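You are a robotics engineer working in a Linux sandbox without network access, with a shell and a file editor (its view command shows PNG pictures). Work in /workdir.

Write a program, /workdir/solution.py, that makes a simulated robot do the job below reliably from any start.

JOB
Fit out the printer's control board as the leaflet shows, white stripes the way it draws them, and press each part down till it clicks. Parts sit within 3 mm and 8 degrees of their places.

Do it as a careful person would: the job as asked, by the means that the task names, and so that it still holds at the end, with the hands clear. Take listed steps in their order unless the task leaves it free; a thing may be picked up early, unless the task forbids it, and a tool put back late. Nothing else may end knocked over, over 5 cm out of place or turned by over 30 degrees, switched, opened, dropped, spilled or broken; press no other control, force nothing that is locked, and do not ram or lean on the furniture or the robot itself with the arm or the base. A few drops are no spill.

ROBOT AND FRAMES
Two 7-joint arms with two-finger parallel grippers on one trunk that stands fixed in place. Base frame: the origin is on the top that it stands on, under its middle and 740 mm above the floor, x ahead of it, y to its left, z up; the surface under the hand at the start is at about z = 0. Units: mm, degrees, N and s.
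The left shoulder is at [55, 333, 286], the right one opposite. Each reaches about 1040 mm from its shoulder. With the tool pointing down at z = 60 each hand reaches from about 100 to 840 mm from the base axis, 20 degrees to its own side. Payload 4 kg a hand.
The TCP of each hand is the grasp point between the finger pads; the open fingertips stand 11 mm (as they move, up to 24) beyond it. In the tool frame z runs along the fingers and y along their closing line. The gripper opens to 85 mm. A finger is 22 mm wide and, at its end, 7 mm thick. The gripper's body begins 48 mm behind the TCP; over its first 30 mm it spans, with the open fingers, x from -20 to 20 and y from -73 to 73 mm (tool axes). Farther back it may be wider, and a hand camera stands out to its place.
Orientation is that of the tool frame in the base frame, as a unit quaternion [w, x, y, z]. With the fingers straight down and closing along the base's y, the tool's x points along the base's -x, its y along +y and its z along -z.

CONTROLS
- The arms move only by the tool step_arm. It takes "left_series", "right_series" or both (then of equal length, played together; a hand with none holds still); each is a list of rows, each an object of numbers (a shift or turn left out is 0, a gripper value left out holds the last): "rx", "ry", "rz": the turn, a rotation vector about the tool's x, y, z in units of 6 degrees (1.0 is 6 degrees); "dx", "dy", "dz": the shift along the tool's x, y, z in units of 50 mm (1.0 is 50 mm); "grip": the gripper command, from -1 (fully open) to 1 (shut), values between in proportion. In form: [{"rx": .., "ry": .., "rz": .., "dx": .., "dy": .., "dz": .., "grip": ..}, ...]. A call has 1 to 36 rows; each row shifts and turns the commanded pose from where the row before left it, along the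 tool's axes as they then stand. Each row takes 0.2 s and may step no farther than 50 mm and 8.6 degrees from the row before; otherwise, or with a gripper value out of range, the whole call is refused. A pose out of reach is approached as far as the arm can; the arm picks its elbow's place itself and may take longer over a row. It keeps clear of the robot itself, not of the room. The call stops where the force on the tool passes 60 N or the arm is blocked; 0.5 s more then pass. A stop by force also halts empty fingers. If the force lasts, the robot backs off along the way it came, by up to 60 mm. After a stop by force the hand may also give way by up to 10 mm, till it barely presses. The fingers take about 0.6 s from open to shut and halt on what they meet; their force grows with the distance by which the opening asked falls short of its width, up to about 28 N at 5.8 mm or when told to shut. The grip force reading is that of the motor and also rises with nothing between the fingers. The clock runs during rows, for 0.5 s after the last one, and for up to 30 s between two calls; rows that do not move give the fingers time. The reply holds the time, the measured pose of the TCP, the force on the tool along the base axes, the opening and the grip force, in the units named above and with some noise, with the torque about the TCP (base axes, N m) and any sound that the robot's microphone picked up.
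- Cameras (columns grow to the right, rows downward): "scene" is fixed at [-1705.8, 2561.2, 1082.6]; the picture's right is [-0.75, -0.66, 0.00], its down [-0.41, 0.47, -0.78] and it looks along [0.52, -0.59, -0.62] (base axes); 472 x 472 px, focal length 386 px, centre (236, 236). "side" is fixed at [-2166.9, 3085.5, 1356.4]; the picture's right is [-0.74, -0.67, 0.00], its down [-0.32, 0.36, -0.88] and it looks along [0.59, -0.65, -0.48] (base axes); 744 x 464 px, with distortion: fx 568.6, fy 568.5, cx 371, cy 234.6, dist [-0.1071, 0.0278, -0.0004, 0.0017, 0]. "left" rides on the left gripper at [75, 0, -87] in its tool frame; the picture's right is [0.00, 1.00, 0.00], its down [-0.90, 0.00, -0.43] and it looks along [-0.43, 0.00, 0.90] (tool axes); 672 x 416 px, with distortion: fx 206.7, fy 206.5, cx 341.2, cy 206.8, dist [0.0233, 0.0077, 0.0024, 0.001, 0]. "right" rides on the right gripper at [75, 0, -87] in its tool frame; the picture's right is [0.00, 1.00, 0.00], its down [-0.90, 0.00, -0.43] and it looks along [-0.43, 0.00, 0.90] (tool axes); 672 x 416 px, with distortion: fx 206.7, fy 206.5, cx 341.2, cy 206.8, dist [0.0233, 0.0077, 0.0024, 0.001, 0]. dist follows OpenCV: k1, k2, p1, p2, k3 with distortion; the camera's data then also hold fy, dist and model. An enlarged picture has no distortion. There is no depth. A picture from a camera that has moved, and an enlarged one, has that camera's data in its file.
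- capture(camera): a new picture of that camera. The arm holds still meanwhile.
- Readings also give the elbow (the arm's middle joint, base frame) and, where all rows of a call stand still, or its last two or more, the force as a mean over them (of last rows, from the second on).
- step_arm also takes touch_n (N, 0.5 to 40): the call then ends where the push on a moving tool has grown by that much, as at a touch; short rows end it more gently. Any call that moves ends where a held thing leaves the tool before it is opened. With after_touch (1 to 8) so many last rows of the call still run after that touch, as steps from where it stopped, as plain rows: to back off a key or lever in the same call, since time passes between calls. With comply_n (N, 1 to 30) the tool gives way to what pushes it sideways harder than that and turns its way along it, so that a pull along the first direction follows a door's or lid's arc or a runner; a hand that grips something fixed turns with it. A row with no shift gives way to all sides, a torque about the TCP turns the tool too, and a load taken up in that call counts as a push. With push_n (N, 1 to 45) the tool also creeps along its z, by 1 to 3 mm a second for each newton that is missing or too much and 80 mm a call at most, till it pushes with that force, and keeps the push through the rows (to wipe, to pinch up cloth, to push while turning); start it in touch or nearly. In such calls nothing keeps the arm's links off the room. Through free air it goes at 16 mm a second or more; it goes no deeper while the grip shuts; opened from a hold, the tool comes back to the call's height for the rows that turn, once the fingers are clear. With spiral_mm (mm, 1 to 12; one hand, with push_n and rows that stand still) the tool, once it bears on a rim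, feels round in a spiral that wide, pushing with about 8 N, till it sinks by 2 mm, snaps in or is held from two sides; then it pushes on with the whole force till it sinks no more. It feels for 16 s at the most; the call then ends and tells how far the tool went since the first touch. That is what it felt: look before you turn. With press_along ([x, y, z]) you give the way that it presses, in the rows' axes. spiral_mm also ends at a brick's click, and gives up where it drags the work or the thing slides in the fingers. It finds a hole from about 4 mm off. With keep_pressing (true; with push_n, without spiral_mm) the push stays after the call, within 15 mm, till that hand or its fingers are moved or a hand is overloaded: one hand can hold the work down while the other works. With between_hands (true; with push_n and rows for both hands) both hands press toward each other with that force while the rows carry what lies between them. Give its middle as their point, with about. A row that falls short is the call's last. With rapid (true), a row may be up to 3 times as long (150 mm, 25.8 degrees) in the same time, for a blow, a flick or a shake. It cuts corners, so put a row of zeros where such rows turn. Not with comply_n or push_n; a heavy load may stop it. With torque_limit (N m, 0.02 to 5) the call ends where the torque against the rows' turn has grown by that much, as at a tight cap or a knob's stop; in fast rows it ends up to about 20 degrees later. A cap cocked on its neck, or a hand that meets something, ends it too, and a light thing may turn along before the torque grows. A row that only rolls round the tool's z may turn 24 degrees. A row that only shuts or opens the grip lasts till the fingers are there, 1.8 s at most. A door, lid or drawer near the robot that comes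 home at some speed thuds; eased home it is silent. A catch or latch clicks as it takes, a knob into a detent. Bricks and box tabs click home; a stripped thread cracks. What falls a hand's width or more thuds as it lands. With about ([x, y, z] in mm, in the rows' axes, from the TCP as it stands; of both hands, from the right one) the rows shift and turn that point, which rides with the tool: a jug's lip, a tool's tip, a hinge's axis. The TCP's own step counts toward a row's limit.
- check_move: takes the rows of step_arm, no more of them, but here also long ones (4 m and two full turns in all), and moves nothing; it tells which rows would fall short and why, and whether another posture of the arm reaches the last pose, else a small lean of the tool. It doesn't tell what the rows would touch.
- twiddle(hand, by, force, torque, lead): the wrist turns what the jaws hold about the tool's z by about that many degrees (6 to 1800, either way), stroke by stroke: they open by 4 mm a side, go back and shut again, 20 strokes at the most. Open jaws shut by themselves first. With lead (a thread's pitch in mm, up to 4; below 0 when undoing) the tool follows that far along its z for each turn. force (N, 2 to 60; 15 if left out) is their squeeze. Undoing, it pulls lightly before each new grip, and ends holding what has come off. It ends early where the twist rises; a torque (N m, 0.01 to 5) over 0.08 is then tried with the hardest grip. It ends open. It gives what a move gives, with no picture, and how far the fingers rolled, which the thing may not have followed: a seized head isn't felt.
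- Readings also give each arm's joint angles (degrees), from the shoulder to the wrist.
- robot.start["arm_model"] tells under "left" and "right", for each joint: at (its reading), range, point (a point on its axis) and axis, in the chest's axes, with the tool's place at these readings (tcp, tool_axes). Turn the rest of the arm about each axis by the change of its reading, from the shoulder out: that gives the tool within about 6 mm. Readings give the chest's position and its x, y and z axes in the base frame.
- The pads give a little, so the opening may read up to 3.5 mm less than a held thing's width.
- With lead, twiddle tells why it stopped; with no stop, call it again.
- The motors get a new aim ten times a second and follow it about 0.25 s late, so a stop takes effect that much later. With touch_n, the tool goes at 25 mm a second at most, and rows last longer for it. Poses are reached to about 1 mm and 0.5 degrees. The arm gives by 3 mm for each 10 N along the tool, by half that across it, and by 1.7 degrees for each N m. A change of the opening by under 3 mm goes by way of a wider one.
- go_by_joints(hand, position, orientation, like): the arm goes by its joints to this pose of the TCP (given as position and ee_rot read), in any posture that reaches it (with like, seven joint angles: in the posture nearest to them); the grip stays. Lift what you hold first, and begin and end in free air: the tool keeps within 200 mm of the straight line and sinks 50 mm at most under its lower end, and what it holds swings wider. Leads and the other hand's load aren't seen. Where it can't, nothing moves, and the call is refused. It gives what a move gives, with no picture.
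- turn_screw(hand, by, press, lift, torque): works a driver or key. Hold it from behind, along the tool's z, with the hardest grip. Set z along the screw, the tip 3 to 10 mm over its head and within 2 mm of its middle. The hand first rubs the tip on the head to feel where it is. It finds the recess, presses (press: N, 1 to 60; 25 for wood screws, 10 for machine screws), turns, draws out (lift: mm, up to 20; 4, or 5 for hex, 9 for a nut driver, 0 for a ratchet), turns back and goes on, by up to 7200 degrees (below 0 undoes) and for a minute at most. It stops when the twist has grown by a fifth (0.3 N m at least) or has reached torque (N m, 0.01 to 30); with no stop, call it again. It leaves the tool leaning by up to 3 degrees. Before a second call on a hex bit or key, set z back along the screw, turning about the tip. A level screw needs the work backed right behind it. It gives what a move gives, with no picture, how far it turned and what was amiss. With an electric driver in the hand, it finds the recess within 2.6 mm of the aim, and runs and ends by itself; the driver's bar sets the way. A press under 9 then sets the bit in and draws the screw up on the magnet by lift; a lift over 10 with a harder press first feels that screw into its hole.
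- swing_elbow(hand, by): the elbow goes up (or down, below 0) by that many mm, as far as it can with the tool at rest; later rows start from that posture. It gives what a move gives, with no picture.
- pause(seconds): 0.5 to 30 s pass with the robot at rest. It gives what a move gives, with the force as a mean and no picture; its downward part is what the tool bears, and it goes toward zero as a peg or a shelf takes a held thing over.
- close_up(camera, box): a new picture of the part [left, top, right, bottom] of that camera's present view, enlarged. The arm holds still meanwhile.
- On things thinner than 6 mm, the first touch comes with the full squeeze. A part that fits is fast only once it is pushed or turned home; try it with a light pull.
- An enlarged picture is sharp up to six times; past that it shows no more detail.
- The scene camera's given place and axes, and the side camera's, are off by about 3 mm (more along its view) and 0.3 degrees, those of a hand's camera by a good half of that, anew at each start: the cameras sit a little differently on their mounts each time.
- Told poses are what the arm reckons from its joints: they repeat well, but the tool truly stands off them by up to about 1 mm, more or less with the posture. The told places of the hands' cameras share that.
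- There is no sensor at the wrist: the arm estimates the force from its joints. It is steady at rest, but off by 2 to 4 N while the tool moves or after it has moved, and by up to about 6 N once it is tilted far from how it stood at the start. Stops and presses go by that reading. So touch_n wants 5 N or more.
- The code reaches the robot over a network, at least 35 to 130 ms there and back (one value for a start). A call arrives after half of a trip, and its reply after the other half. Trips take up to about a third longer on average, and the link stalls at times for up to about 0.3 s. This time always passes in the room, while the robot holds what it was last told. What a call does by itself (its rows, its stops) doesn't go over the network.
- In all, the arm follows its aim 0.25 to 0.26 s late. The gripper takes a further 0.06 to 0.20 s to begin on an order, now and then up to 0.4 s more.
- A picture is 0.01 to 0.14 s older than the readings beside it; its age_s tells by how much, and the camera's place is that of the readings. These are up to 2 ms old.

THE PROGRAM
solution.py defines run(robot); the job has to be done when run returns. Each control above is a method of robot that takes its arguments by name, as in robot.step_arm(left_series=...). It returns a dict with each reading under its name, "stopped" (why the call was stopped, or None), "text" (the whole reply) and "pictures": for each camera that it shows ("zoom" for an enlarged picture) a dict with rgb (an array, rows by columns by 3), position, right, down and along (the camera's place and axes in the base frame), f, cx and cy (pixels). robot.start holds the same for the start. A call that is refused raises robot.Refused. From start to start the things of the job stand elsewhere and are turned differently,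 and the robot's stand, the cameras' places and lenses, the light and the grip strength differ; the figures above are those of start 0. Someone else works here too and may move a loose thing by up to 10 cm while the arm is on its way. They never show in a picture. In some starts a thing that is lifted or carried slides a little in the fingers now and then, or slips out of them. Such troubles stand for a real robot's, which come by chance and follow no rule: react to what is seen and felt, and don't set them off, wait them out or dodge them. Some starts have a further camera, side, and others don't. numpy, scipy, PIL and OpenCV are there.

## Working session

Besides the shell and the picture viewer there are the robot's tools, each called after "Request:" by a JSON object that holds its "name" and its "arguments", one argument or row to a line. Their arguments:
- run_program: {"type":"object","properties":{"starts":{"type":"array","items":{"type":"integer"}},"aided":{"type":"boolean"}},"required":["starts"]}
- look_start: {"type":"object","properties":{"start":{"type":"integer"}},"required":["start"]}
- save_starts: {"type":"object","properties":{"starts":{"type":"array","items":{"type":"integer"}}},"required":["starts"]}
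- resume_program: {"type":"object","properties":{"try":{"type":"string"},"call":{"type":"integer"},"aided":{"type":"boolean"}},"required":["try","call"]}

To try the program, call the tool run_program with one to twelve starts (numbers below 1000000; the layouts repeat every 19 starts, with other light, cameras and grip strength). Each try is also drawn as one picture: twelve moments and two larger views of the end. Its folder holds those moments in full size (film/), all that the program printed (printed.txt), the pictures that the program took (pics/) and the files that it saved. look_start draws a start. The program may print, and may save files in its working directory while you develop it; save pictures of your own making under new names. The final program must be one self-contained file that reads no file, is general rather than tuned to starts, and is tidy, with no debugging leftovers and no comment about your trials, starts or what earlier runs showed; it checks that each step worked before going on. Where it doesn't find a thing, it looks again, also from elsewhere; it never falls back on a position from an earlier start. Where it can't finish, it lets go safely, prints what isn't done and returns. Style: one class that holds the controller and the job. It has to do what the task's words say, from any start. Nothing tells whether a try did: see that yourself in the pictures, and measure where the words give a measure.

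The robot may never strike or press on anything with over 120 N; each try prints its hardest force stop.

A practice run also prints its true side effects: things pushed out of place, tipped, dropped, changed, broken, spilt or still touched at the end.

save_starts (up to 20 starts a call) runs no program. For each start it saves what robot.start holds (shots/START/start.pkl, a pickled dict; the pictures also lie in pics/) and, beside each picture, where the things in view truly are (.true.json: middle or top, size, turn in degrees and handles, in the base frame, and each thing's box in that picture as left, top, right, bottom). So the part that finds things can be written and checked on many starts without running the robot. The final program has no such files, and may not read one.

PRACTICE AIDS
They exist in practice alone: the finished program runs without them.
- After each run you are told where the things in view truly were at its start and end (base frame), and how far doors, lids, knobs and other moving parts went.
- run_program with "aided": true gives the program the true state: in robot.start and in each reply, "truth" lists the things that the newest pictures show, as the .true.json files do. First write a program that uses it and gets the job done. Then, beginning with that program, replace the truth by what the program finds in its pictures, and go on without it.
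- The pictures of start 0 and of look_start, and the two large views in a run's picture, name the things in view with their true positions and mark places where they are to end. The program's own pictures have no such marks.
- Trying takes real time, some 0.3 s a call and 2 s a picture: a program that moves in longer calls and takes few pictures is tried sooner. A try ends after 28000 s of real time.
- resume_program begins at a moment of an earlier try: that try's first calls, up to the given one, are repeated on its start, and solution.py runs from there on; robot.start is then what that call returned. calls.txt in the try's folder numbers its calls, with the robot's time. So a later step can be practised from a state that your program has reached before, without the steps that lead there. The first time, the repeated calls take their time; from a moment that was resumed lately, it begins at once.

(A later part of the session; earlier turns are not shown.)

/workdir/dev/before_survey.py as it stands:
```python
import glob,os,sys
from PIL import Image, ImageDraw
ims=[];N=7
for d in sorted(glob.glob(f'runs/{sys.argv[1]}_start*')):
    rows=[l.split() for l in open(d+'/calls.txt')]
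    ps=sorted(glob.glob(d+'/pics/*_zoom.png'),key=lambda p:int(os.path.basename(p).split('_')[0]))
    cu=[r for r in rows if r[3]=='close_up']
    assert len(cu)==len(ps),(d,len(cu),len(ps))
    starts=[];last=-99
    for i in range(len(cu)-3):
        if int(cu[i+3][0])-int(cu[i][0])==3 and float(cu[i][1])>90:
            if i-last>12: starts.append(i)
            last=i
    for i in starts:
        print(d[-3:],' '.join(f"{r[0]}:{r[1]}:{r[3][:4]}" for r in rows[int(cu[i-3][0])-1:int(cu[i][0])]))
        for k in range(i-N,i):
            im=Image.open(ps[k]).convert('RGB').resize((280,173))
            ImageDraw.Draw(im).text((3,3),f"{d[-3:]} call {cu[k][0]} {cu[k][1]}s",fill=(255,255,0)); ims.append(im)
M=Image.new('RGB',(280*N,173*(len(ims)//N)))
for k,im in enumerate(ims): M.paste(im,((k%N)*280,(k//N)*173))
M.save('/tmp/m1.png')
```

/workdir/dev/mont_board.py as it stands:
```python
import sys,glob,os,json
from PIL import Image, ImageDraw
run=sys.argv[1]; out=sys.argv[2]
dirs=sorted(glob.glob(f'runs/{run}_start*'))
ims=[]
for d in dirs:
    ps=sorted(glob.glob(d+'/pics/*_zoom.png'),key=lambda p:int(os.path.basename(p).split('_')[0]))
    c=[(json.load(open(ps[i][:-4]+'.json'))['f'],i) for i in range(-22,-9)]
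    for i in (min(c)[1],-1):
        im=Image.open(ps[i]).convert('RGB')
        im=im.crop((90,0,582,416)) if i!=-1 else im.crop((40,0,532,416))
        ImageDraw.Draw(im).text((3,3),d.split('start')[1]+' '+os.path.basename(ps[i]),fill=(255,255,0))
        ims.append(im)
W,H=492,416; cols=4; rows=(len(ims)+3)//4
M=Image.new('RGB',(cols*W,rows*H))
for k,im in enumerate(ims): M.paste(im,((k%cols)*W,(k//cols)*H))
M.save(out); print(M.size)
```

Request:
{"name": "run_program", "arguments": {
  "starts": [197,198,199,200,201,202,203,204]
}}

```text
start 197: the program ran to its end; ended at 1146 s after 591 calls; force stops 0; side effects: none; picture: runs/036_start197/film.png
truly, at the start (base frame, mm): control board middle [454.0, -63.0, 21.0], turned -90.0 degrees; purple motor driver middle [316.0, 84.0, 7.0], turned 164.0 degrees; green motor driver middle [446.0, 212.0, 11.0], turned -128.0 degrees; red motor driver middle [230.0, 41.0, 7.0], turned 139.0 degrees; processor module middle [408.0, -240.0, 13.0], turned -24.0 degrees; bed relay middle [233.0, -94.0, 12.0], turned 54.0 degrees; blue fuse middle [396.0, -334.0, 11.0], turned -155.0 degrees; red fuse middle [311.0, -107.0, 3.0], turned -75.0 degrees; purple heat sink middle [295.0, -27.0, 7.0], turned 13.0 degrees; green heat sink middle [275.0, -63.0, 7.0], turned -63.0 degrees; red heat sink middle [407.0, 72.0, 7.0], turned -45.0 degrees; orange heat sink middle [272.0, 44.0, 7.0], turned 16.0 degrees; fan bridge middle [574.0, 290.0, 24.0], turned 116.0 degrees; board leaflet middle [622.0, -62.0, 133.0], turned -90.0 degrees; right module tray middle [364.0, -328.0, 7.0], turned -98.0 degrees; left module tray middle [357.0, 224.0, 7.0], turned -79.0 degrees
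truly, at the end (base frame, mm): control board middle [454.0, -63.0, 21.0], turned -90.0 degrees; purple motor driver middle [483.0, -15.0, 32.0], turned -90.0 degrees; green motor driver middle [484.0, -47.0, 32.0], turned -90.0 degrees; red motor driver middle [484.0, -79.0, 32.0], turned -90.0 degrees; processor module middle [427.0, -63.0, 32.0], turned -90.0 degrees; bed relay middle [427.0, -100.0, 37.0], turned -90.0 degrees; blue fuse middle [427.0, -29.0, 34.0], turned 91.0 degrees; red fuse middle [427.0, -1.0, 34.0], turned 91.0 degrees; green terminal plug middle [413.0, -134.0, 37.0], turned -90.0 degrees; grey terminal plug middle [446.0, -133.0, 37.0], turned -90.0 degrees; purple heat sink middle [481.0, -15.0, 44.0], turned -90.0 degrees; green heat sink middle [482.0, -47.0, 44.0], turned -90.0 degrees; red heat sink middle [482.0, -79.0, 44.0], turned -180.0 degrees; orange heat sink middle [482.0, -111.0, 44.0], turned 0.0 degrees; fan bridge middle [484.0, -63.0, 46.0], turned -89.0 degrees
All parts are fitted and have clicked.

start 198: the program ran to its end; ended at 1110 s after 638 calls; force stops 0; side effects: none; picture: runs/036_start198/film.png
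truly, at the start (base frame, mm): control board middle [254.0, 66.0, 21.0], turned -131.0 degrees; purple motor driver middle [466.0, 119.0, 7.0], turned -2.0 degrees; green motor driver middle [236.0, 423.0, 7.0], turned 160.0 degrees; red motor driver middle [430.0, 455.0, 7.0], turned -12.0 degrees; orange motor driver middle [290.0, 229.0, 15.0], turned 150.0 degrees; processor module middle [315.0, -377.0, 7.0], turned 16.0 degrees; bed relay middle [440.0, -219.0, 16.0], turned 162.0 degrees; blue fuse middle [418.0, -91.0, 3.0], turned -136.0 degrees; red fuse middle [279.0, -89.0, 3.0], turned 32.0 degrees; green terminal plug middle [435.0, -270.0, 16.0], turned 95.0 degrees; grey terminal plug middle [417.0, -50.0, 12.0], turned 31.0 degrees; purple heat sink middle [303.0, 454.0, 7.0], turned 32.0 degrees; green heat sink middle [466.0, 462.0, 7.0], turned -154.0 degrees; red heat sink middle [174.0, 229.0, 7.0], turned 136.0 degrees; orange heat sink middle [374.0, 413.0, 7.0], turned -142.0 degrees; fan bridge middle [600.0, 355.0, 24.0], turned -139.0 degrees
truly, at the end (base frame, mm): control board middle [254.0, 66.0, 21.0], turned -131.0 degrees; purple motor driver middle [308.0, 83.0, 32.0], turned -131.0 degrees; green motor driver middle [287.0, 58.0, 32.0], turned -131.0 degrees; red motor driver middle [266.0, 34.0, 32.0], turned -131.0 degrees; orange motor driver middle [245.0, 10.0, 32.0], turned -130.0 degrees; processor module middle [233.0, 83.0, 32.0], turned -131.0 degrees; bed relay middle [210.0, 56.0, 37.0], turned 49.0 degrees; blue fuse middle [256.0, 109.0, 34.0], turned -131.0 degrees; green terminal plug middle [176.0, 40.0, 37.0], turned -131.0 degrees; grey terminal plug middle [202.0, 18.0, 37.0], turned -131.0 degrees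; green heat sink middle [286.0, 60.0, 44.0], turned 49.0 degrees; orange heat sink middle [244.0, 11.0, 44.0], turned 139.0 degrees; fan bridge middle [277.0, 46.0, 46.0], turned 49.0 degrees
All parts are fitted and have clicked.

start 199: the program ran to its end; ended at 1113 s after 635 calls; force stops 0; side effects: none; picture: runs/036_start199/film.png
truly, at the start (base frame, mm): control board middle [461.0, 7.0, 21.0], turned -92.0 degrees; purple motor driver middle [357.0, 95.0, 7.0], turned -156.0 degrees; green motor driver middle [296.0, 131.0, 7.0], turned 172.0 degrees; red motor driver middle [452.0, 253.0, 11.0], turned 126.0 degrees; orange motor driver middle [222.0, 152.0, 7.0], turned 76.0 degrees; processor module middle [280.0, -187.0, 17.0], turned 64.0 degrees; bed relay middle [498.0, -187.0, 12.0], turned 9.0 degrees; blue fuse middle [232.0, -203.0, 11.0], turned 103.0 degrees; red fuse middle [375.0, -228.0, 7.0], turned -167.0 degrees; green terminal plug middle [340.0, 20.0, 12.0], turned 87.0 degrees; grey terminal plug middle [444.0, -207.0, 16.0], turned 43.0 degrees; purple heat sink middle [437.0, 150.0, 7.0], turned 95.0 degrees; green heat sink middle [293.0, 61.0, 7.0], turned 136.0 degrees; red heat sink middle [333.0, -88.0, 7.0], turned -3.0 degrees; orange heat sink middle [434.0, 401.0, 7.0], turned -82.0 degrees; fan bridge middle [549.0, 327.0, 24.0], turned 99.0 degrees
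truly, at the end (base frame, mm): control board middle [462.0, 7.0, 21.0], turned -92.0 degrees; purple motor driver middle [493.0, 54.0, 32.0], turned -91.0 degrees; green motor driver middle [492.0, 22.0, 32.0], turned -92.0 degrees; red motor driver middle [491.0, -10.0, 32.0], turned -92.0 degrees; processor module middle [435.0, 8.0, 32.0], turned -92.0 degrees; bed relay middle [434.0, -28.0, 37.0], turned -92.0 degrees; blue fuse middle [436.0, 42.0, 34.0], turned 89.0 degrees; red fuse middle [437.0, 70.0, 34.0], turned 88.0 degrees; green terminal plug middle [418.0, -62.0, 36.0], turned -92.0 degrees; grey terminal plug middle [451.0, -63.0, 37.0], turned -91.0 degrees; purple heat sink middle [491.0, 54.0, 44.0], turned 178.0 degrees; green heat sink middle [490.0, 22.0, 44.0], turned -92.0 degrees; red heat sink middle [489.0, -10.0, 44.0], turned -2.0 degrees; orange heat sink middle [488.0, -42.0, 44.0], turned -2.0 degrees; fan bridge middle [492.0, 6.0, 46.0], turned 88.0 degrees
All parts are fitted and have clicked.

start 200: the program ran to its end; ended at 1251 s after 677 calls; force stops 0; side effects: none; picture: runs/036_start200/film.png
truly, at the start (base frame, mm): control board middle [322.0, 188.0, 21.0], turned -176.0 degrees; green motor driver middle [306.0, 315.0, 7.0], turned -1.0 degrees; red motor driver middle [411.0, 553.0, 11.0], turned -95.0 degrees; processor module middle [471.0, 198.0, 7.0], turned 0.0 degrees; bed relay middle [421.0, 51.0, 16.0], turned 40.0 degrees; red fuse middle [182.0, 268.0, 3.0], turned 24.0 degrees; green terminal plug middle [212.0, 76.0, 12.0], turned 35.0 degrees; grey terminal plug middle [341.0, -163.0, 12.0], turned 36.0 degrees; purple heat sink middle [374.0, 641.0, 7.0],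 turned 112.0 degrees; green heat sink middle [441.0, 462.0, 11.0], turned 46.0 degrees; red heat sink middle [560.0, 519.0, 7.0], turned -4.0 degrees; orange heat sink middle [357.0, 359.0, 7.0], turned -31.0 degrees; fan bridge middle [616.0, 634.0, 24.0], turned 134.0 degrees; right module tray middle [386.0, -16.0, 7.0], turned -91.0 degrees; left module tray middle [368.0, 500.0, 7.0], turned -90.0 degrees; yellow plug middle [387.0, -178.0, 8.0], turned 0.0 degrees
truly, at the end (base frame, mm): control board middle [323.0, 188.0, 21.0], turned -175.0 degrees; green motor driver middle [341.0, 160.0, 32.0], turned -175.0 degrees; red motor driver middle [309.0, 157.0, 32.0], turned -176.0 degrees; processor module middle [320.0, 216.0, 32.0], turned -175.0 degrees; bed relay middle [285.0, 213.0, 37.0], turned -176.0 degrees; blue fuse middle [354.0, 218.0, 34.0], turned -176.0 degrees; red fuse middle [382.0, 221.0, 35.0], turned 4.0 degrees; green terminal plug middle [249.0, 225.0, 37.0], turned -175.0 degrees; grey terminal plug middle [252.0, 192.0, 36.0], turned -175.0 degrees; purple heat sink middle [373.0, 164.0, 44.0], turned -85.0 degrees; green heat sink middle [341.0, 162.0, 44.0], turned -86.0 degrees; red heat sink middle [309.0, 159.0, 44.0], turned -85.0 degrees; orange heat sink middle [277.0, 157.0, 44.0], turned -85.0 degrees; fan bridge middle [325.0, 158.0, 46.0], turned -175.0 degrees
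All parts are fitted and have clicked.

start 201: the program ran to its end; ended at 1394 s after 774 calls; force stops 0; side effects: none; picture: runs/036_start201/film.png
truly, at the start (base frame, mm): control board middle [458.0, 150.0, 21.0], turned -90.0 degrees; purple motor driver middle [238.0, 76.0, 7.0], turned 112.0 degrees; green motor driver middle [174.0, 390.0, 7.0], turned -98.0 degrees; red motor driver middle [205.0, 187.0, 7.0], turned 27.0 degrees; orange motor driver middle [305.0, 284.0, 7.0], turned 31.0 degrees; processor module middle [327.0, -229.0, 7.0], turned -59.0 degrees; bed relay middle [307.0, 156.0, 12.0], turned 43.0 degrees; blue fuse middle [268.0, -22.0, 13.0], turned -111.0 degrees; red fuse middle [351.0, 190.0, 3.0], turned 49.0 degrees; grey terminal plug middle [352.0, 17.0, 12.0], turned -135.0 degrees; purple heat sink middle [688.0, 467.0, 7.0], turned -111.0 degrees; green heat sink middle [448.0, 351.0, 11.0], turned -167.0 degrees; red heat sink middle [340.0, 57.0, 7.0], turned 114.0 degrees; orange heat sink middle [349.0, 239.0, 7.0], turned 149.0 degrees; fan bridge middle [602.0, 413.0, 24.0], turned 3.0 degrees; right module tray middle [368.0, -100.0, 7.0], turned -90.0 degrees
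truly, at the end (base frame, mm): control board middle [458.0, 150.0, 21.0], turned -90.0 degrees; green motor driver middle [488.0, 166.0, 32.0], turned -90.0 degrees; orange motor driver middle [488.0, 102.0, 32.0], turned -90.0 degrees; processor module middle [431.0, 150.0, 32.0], turned -90.0 degrees; bed relay middle [431.0, 114.0, 37.0], turned 90.0 degrees; blue fuse middle [432.0, 184.0, 34.0], turned 90.0 degrees; red fuse middle [432.0, 212.0, 34.0], turned 90.0 degrees; green terminal plug middle [416.0, 80.0, 37.0], turned -90.0 degrees; grey terminal plug middle [450.0, 80.0, 37.0], turned -90.0 degrees; purple heat sink middle [486.0, 198.0, 44.0], turned 0.0 degrees; green heat sink middle [486.0, 166.0, 44.0], turned 180.0 degrees; red heat sink middle [486.0, 134.0, 44.0], turned -180.0 degrees; orange heat sink middle [486.0, 102.0, 44.0], turned 90.0 degrees; fan bridge middle [488.0, 150.0, 46.0], turned -90.0 degrees; blue lead middle [363.0, -590.0, 3.0]
All parts are fitted and have clicked.

start 202: the program ran to its end; ended at 1002 s after 571 calls; force stops 0; side effects: none; picture: runs/036_start202/film.png
truly, at the start (base frame, mm): control board middle [462.0, 136.0, 21.0], turned -91.0 degrees; purple motor driver middle [351.0, 553.0, 7.0], turned -148.0 degrees; green motor driver middle [322.0, 211.0, 7.0], turned -19.0 degrees; red motor driver middle [454.0, 329.0, 15.0], turned -168.0 degrees; orange motor driver middle [165.0, 441.0, 7.0], turned -148.0 degrees; processor module middle [430.0, -80.0, 11.0], turned -121.0 degrees; bed relay middle [194.0, 113.0, 12.0], turned 106.0 degrees; blue fuse middle [435.0, 277.0, 3.0], turned -68.0 degrees; red fuse middle [344.0, 15.0, 3.0], turned 6.0 degrees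; green terminal plug middle [215.0, -208.0, 8.0], turned 104.0 degrees; grey terminal plug middle [339.0, 62.0, 12.0], turned 36.0 degrees; purple heat sink middle [420.0, 547.0, 7.0], turned 155.0 degrees; green heat sink middle [592.0, 392.0, 7.0], turned 64.0 degrees; red heat sink middle [392.0, 332.0, 11.0], turned -6.0 degrees; orange heat sink middle [183.0, 192.0, 7.0], turned 41.0 degrees; fan bridge middle [617.0, 517.0, 24.0], turned -89.0 degrees
truly, at the end (base frame, mm): control board middle [463.0, 136.0, 21.0], turned -91.0 degrees; purple motor driver middle [493.0, 184.0, 32.0], turned -90.0 degrees; green motor driver middle [493.0, 152.0, 32.0], turned -90.0 degrees; red motor driver middle [493.0, 120.0, 32.0], turned -91.0 degrees; processor module middle [436.0, 136.0, 32.0], turned -91.0 degrees; bed relay middle [436.0, 101.0, 37.0], turned 90.0 degrees; blue fuse middle [437.0, 170.0, 34.0], turned 89.0 degrees; red fuse middle [437.0, 198.0, 34.0], turned 89.0 degrees; green terminal plug middle [420.0, 67.0, 37.0], turned -91.0 degrees; grey terminal plug middle [453.0, 66.0, 37.0], turned -91.0 degrees; purple heat sink middle [491.0, 184.0, 44.0], turned -1.0 degrees; green heat sink middle [491.0, 152.0, 44.0], turned -91.0 degrees; red heat sink middle [491.0, 120.0, 44.0], turned 179.0 degrees; fan bridge middle [493.0, 136.0, 46.0], turned -91.0 degrees; blue lead middle [363.0, -590.0, 3.0]
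All parts are fitted and have clicked.

start 203: the program ran to its end; ended at 1068 s after 626 calls; force stops 0; side effects: none; picture: runs/036_start203/film.png
truly, at the start (base frame, mm): control board middle [462.0, -64.0, 21.0], turned -91.0 degrees; purple motor driver middle [229.0, 336.0, 7.0], turned 97.0 degrees; green motor driver middle [320.0, 190.0, 11.0], turned 38.0 degrees; red motor driver middle [452.0, 146.0, 11.0], turned -20.0 degrees; orange motor driver middle [378.0, 356.0, 7.0], turned -45.0 degrees; processor module middle [226.0, -280.0, 7.0], turned -177.0 degrees; blue fuse middle [347.0, -77.0, 3.0], turned 7.0 degrees; red fuse middle [317.0, 78.0, 3.0], turned -57.0 degrees; green terminal plug middle [339.0, -145.0, 12.0], turned 169.0 degrees; purple heat sink middle [274.0, -76.0, 7.0], turned -95.0 degrees; green heat sink middle [426.0, 81.0, 7.0], turned 152.0 degrees; red heat sink middle [248.0, 109.0, 7.0], turned -22.0 degrees; orange heat sink middle [381.0, 71.0, 7.0], turned 93.0 degrees; fan bridge middle [579.0, 350.0, 24.0], turned -23.0 degrees; left module tray middle [391.0, 194.0, 7.0], turned -90.0 degrees; board leaflet middle [631.0, -67.0, 133.0], turned -91.0 degrees
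truly, at the end (base frame, mm): control board middle [462.0, -63.0, 21.0], turned -91.0 degrees; purple motor driver middle [493.0, -16.0, 32.0], turned -91.0 degrees; green motor driver middle [492.0, -48.0, 32.0], turned -91.0 degrees; red motor driver middle [492.0, -80.0, 32.0], turned -91.0 degrees; orange motor driver middle [491.0, -112.0, 32.0], turned -91.0 degrees; processor module middle [435.0, -63.0, 32.0], turned -91.0 degrees; bed relay middle [435.0, -99.0, 37.0], turned -91.0 degrees; blue fuse middle [436.0, -29.0, 34.0], turned 89.0 degrees; red fuse middle [436.0, -1.0, 34.0], turned 89.0 degrees; green terminal plug middle [419.0, -133.0, 37.0], turned -91.0 degrees; grey terminal plug middle [452.0, -133.0, 37.0], turned -90.0 degrees; purple heat sink middle [491.0, -15.0, 44.0], turned -1.0 degrees; green heat sink middle [490.0, -47.0, 44.0], turned -91.0 degrees; red heat sink middle [490.0, -79.0, 44.0], turned -91.0 degrees; orange heat sink middle [489.0, -111.0, 44.0], turned 179.0 degrees; fan bridge middle [492.0, -64.0, 46.0], turned 89.0 degrees
All parts are fitted and have clicked.

start 204: the program ran to its end; ended at 1144 s after 638 calls; force stops 0; side effects: none; picture: runs/036_start204/film.png
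truly, at the start (base frame, mm): control board middle [458.0, 50.0, 21.0], turned -90.0 degrees; green motor driver middle [432.0, 502.0, 7.0], turned -1.0 degrees; orange motor driver middle [333.0, 25.0, 7.0], turned 142.0 degrees; blue fuse middle [392.0, -87.0, 3.0], turned 28.0 degrees; red fuse middle [314.0, -282.0, 12.0], turned 90.0 degrees; green terminal plug middle [416.0, -317.0, 12.0], turned 18.0 degrees; grey terminal plug middle [344.0, -208.0, 16.0], turned 148.0 degrees; purple heat sink middle [435.0, 209.0, 7.0], turned 72.0 degrees; red heat sink middle [442.0, 280.0, 11.0], turned -66.0 degrees; orange heat sink middle [371.0, 380.0, 11.0], turned -153.0 degrees; fan bridge middle [532.0, 401.0, 24.0], turned -115.0 degrees; right module tray middle [368.0, -200.0, 7.0], turned -90.0 degrees; board leaflet middle [626.0, 50.0, 133.0], turned -90.0 degrees; left module tray middle [339.0, 316.0, 7.0], turned -90.0 degrees; black plug middle [435.0, -380.0, 8.0], turned 0.0 degrees; yellow plug middle [387.0, -378.0, 8.0], turned 0.0 degrees
truly, at the end (base frame, mm): control board middle [458.0, 50.0, 21.0], turned -90.0 degrees; green motor driver middle [488.0, 66.0, 32.0], turned -90.0 degrees; red motor driver middle [488.0, 34.0, 32.0], turned -90.0 degrees; orange motor driver middle [488.0, 2.0, 32.0], turned -90.0 degrees; processor module middle [432.0, 50.0, 32.0], turned -90.0 degrees; bed relay middle [432.0, 14.0, 37.0], turned -90.0 degrees; blue fuse middle [432.0, 84.0, 34.0], turned 90.0 degrees; red fuse middle [432.0, 112.0, 34.0], turned 90.0 degrees; green terminal plug middle [417.0, -20.0, 36.0], turned -90.0 degrees; grey terminal plug middle [450.0, -20.0, 37.0], turned -90.0 degrees; purple heat sink middle [486.0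, 98.0, 44.0], turned 180.0 degrees; red heat sink middle [486.0, 34.0, 44.0], turned 180.0 degrees; orange heat sink middle [486.0, 2.0, 44.0], turned -180.0 degrees; fan bridge middle [488.0, 50.0, 46.0], turned -90.0 degrees
All parts are fitted and have clicked.
```

```bash
cd /workdir && cp solution.py bak/final2.py && cmp solution.py runs/036_start204/solution.py && echo same && python dev/mont_board.py 036 /tmp/m2.png && python dev/before_survey.py '03[456]' | cut -c1-30 | tr '\n' ';'; python - <<'EOF'
from PIL import Image
im=Image.open('/tmp/m1.png'); print(im.size)
EOF
```

```text
same
(1968, 1664)
189 462:827.7:clos 463:834.5:g;191 268:517.2:clos 269:519.3:s;191 641:1223.2:clos 642:1225.5;192 120:227.5:clos 121:230.7:g;193 140:263.6:clos 141:268.3:s;193 274:519.8:clos 275:523.2:g;193 352:686.5:clos 353:688.3:g;194 206:368.3:clos 207:370.2:s;194 460:803.7:clos 461:805.7:s;193 537:895.4:clos 538:897.5:s;198 232:460.8:clos 233:461.0:c;199 173:321.6:clos 174:323.5:s;200 333:588.5:clos 334:592.6:g;201 176:352.8:clos 177:359.3:g;201 432:786.2:clos 433:788.5:s;204 110:223.1:clos 111:231.8:g;(1960, 2768)
```

View /tmp/m2.png

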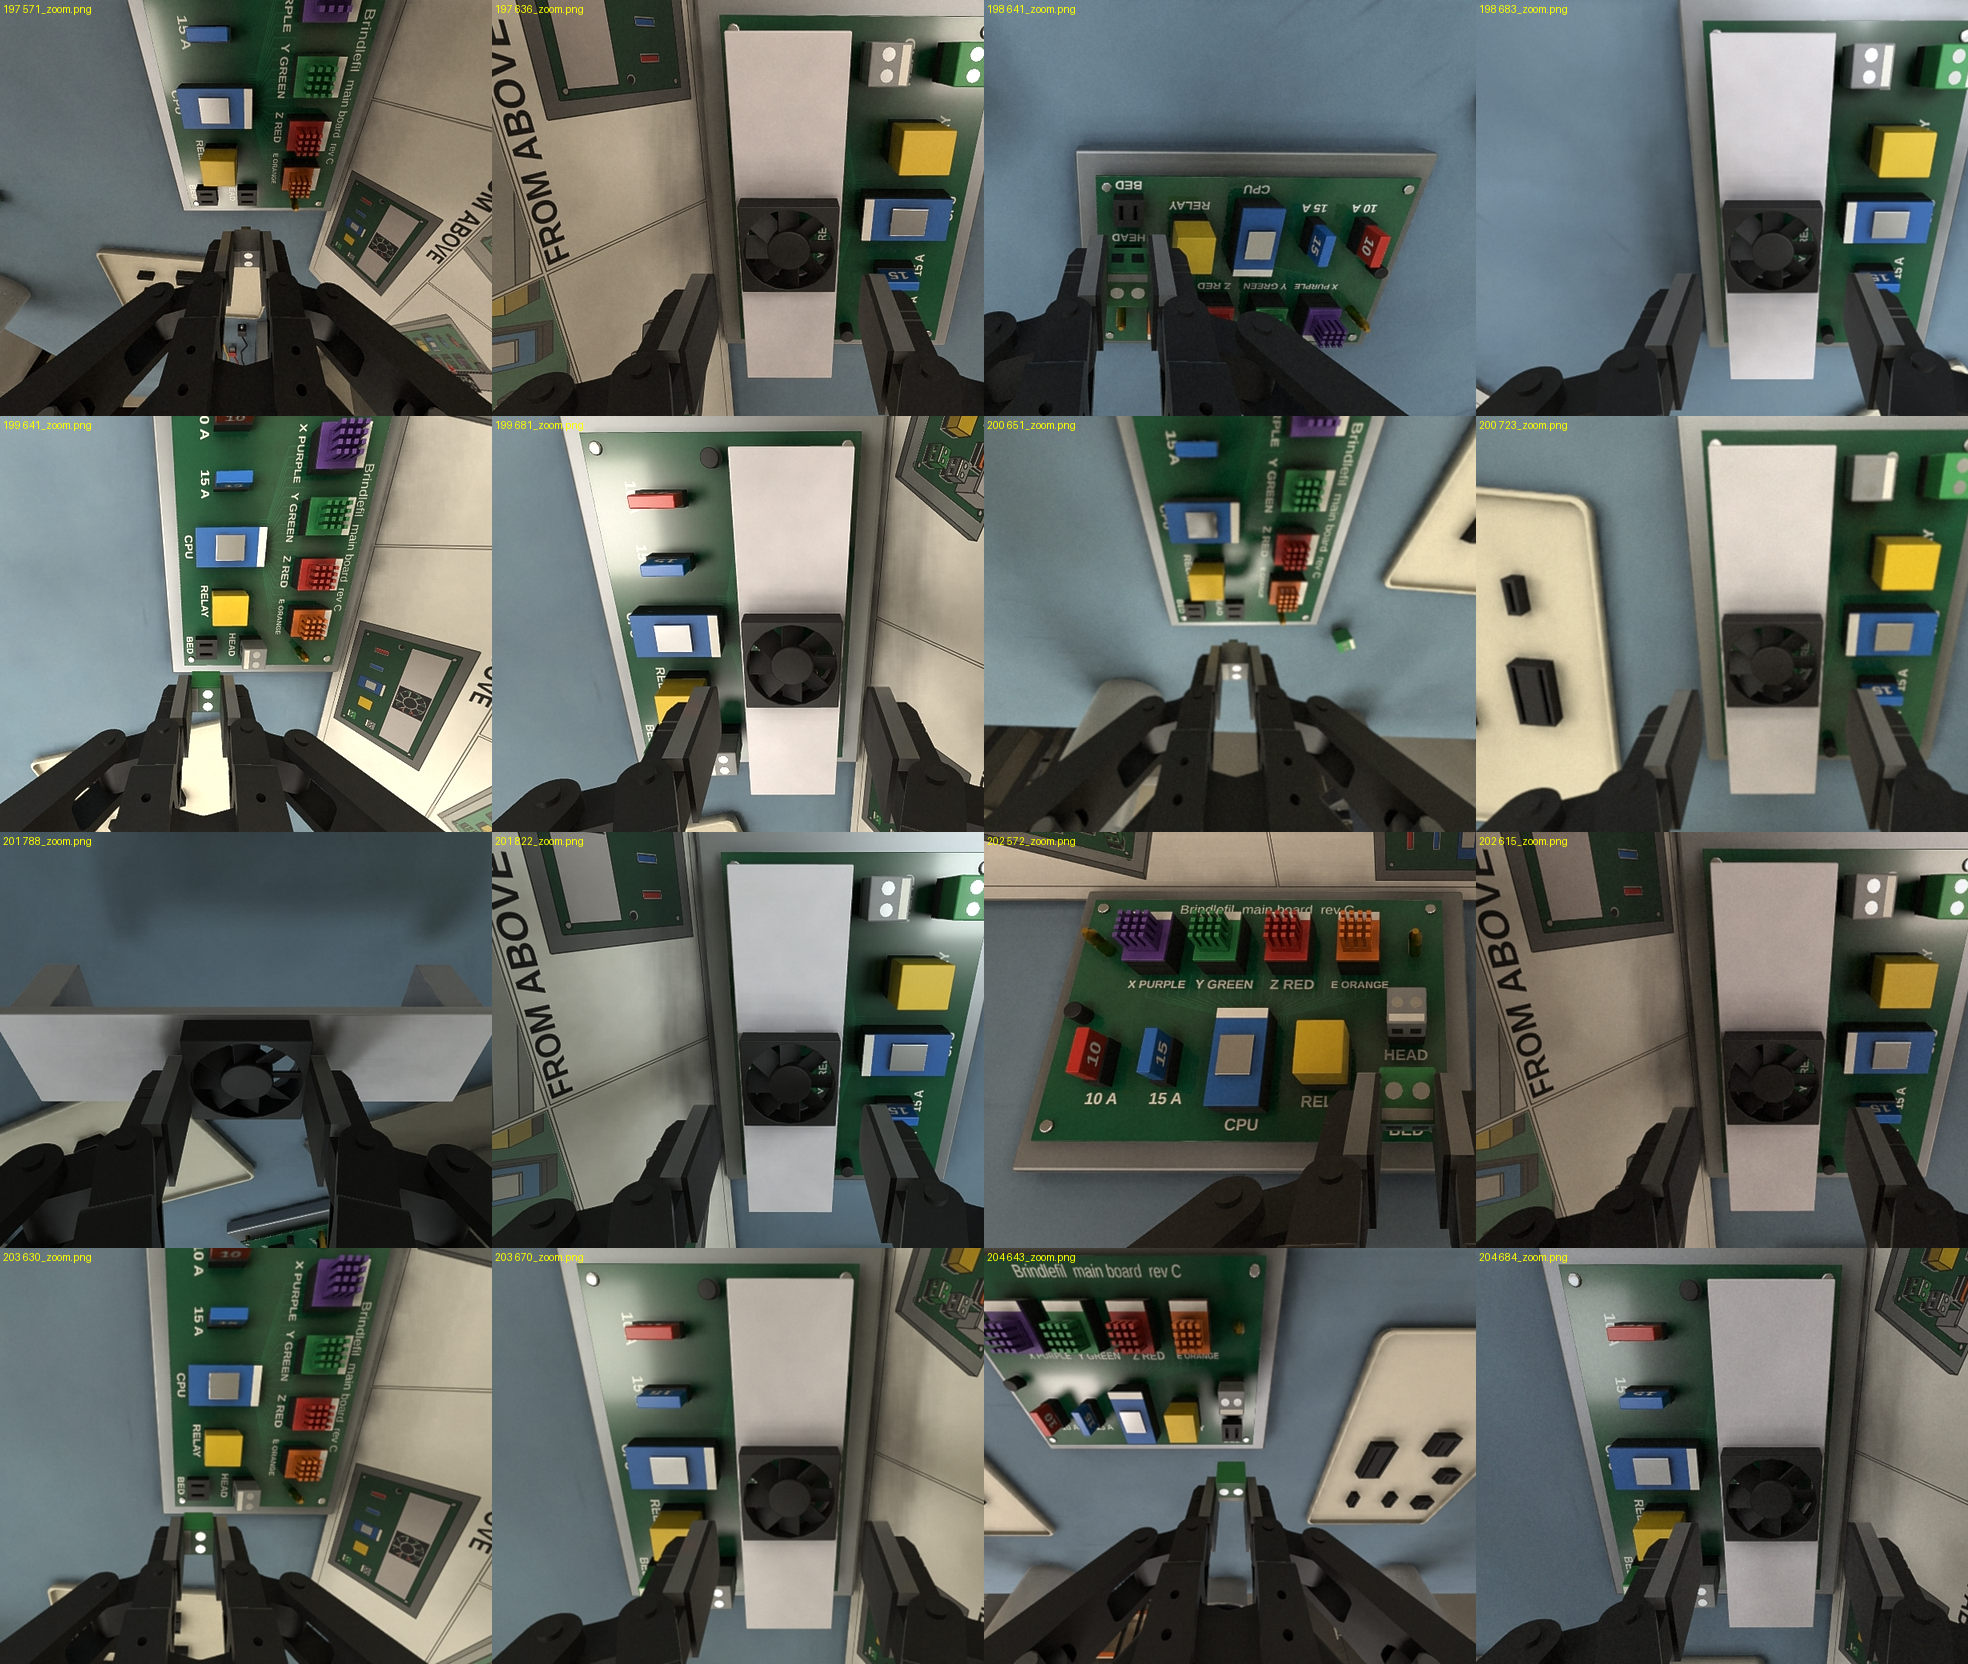

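View /tmp/m1.png

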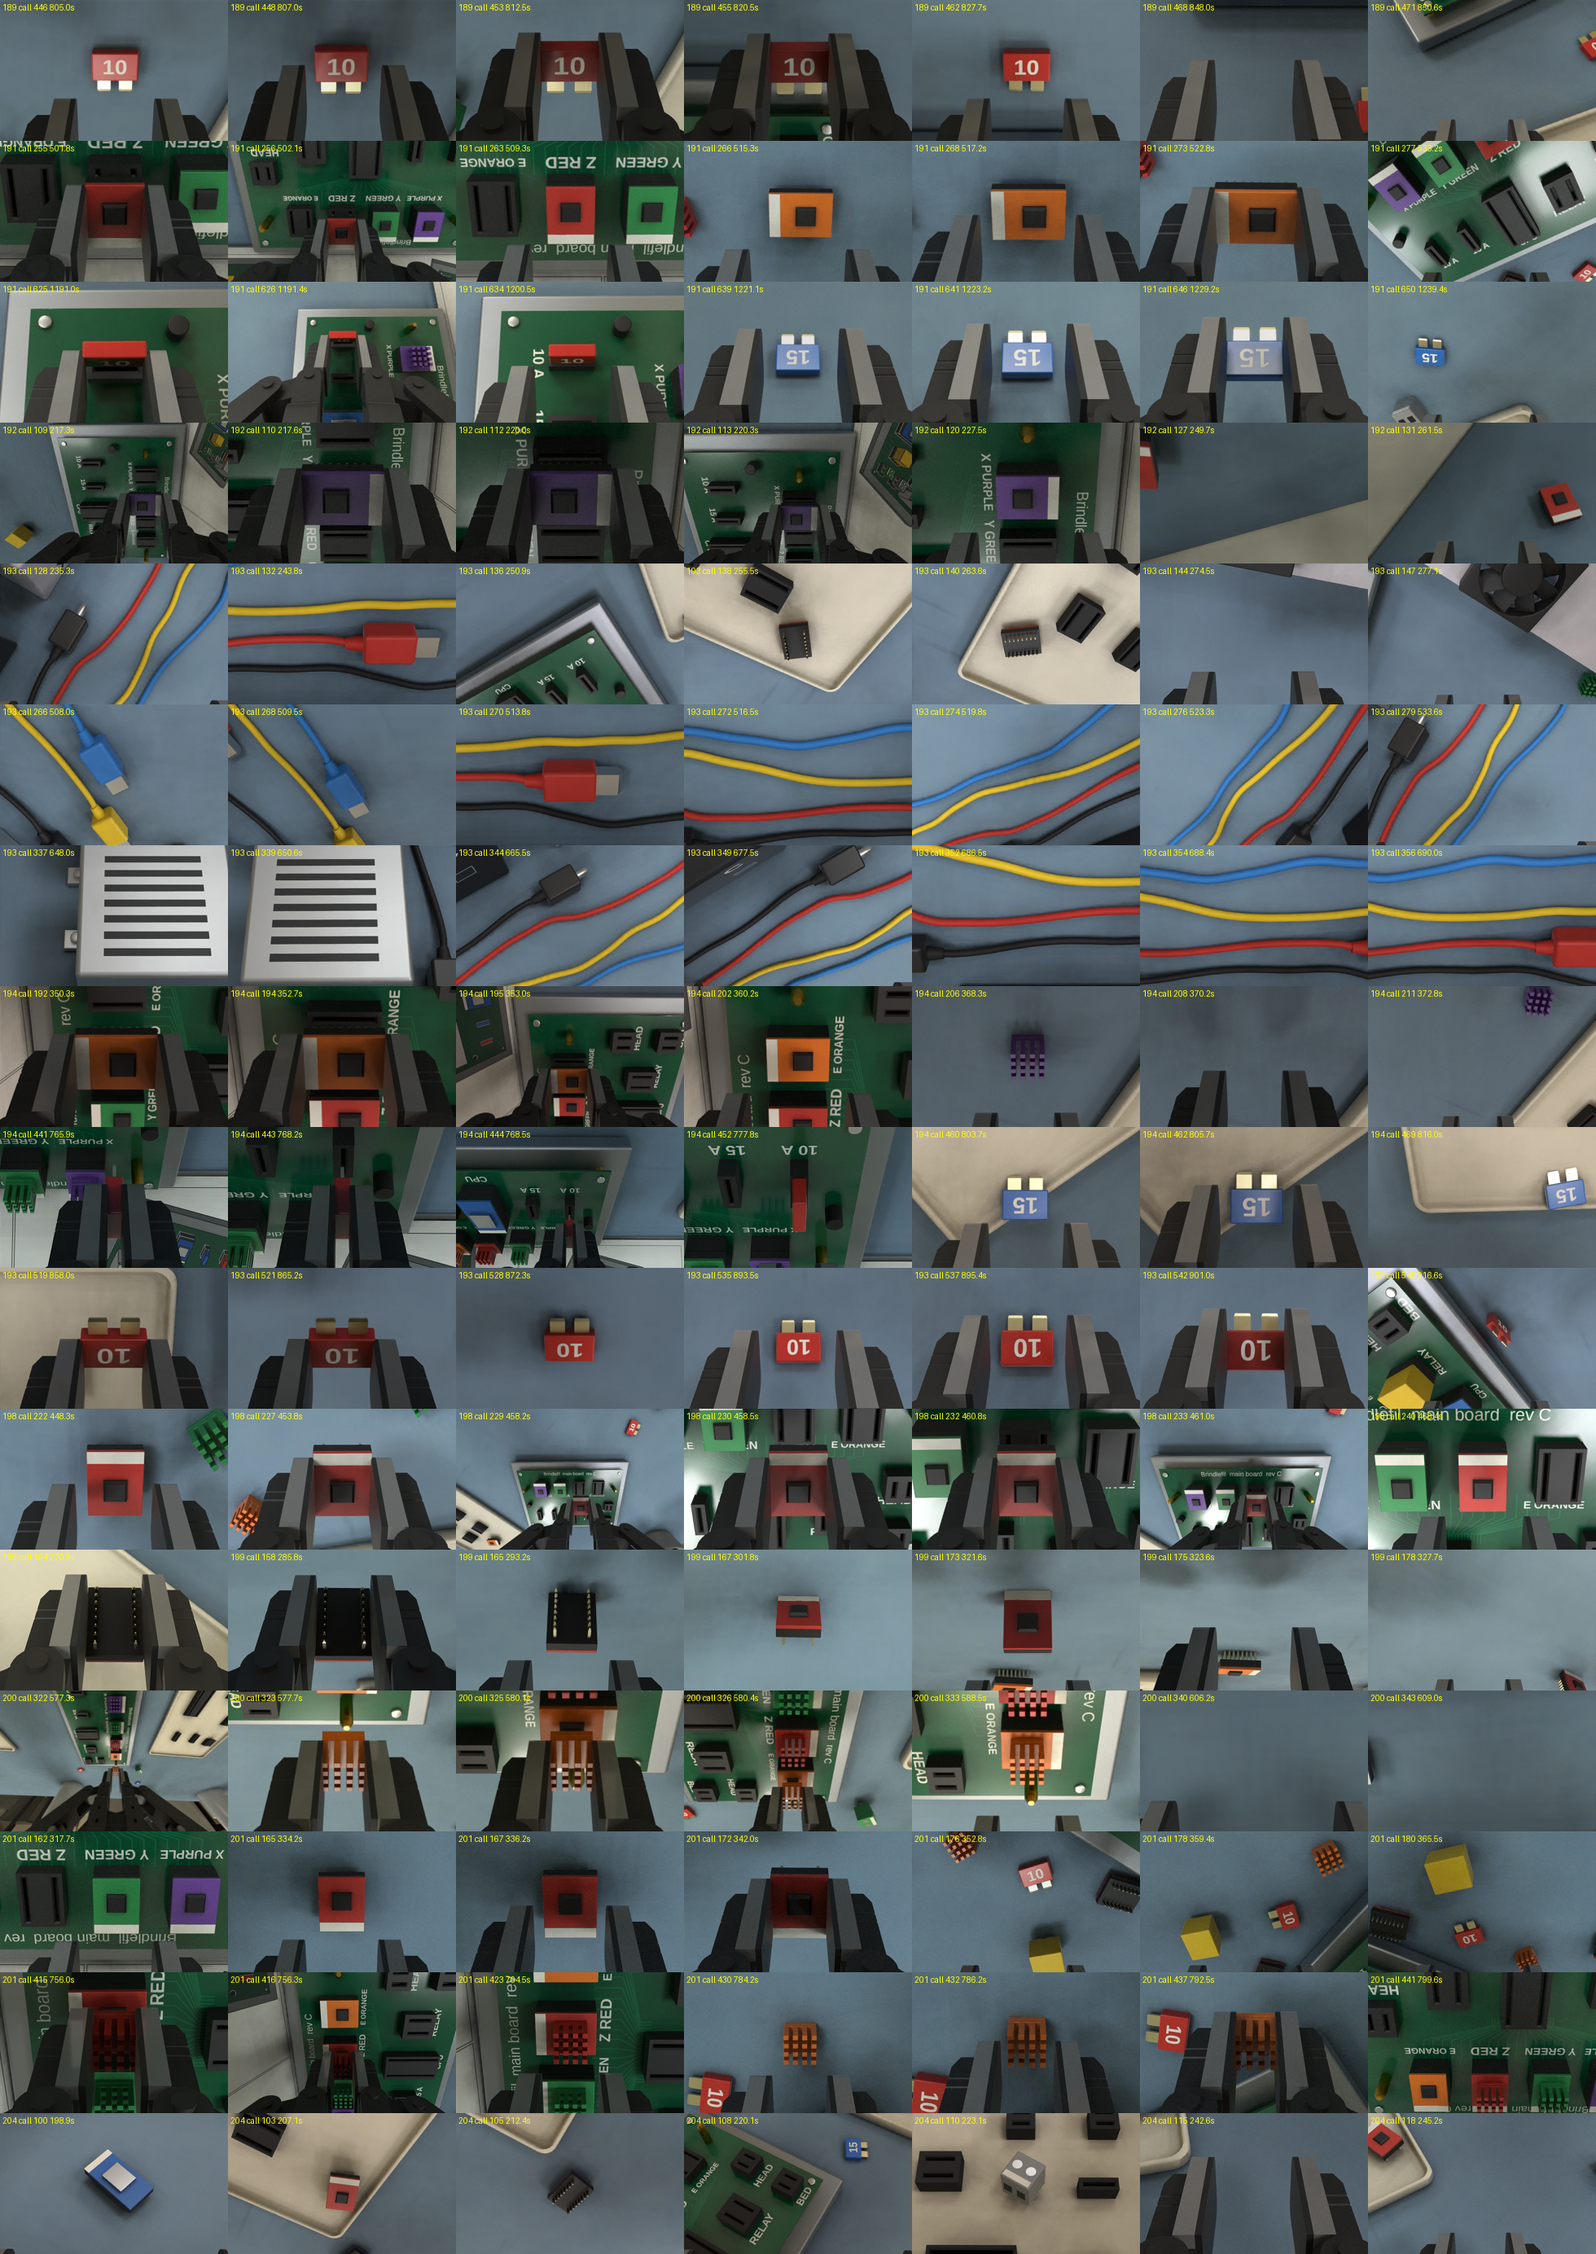

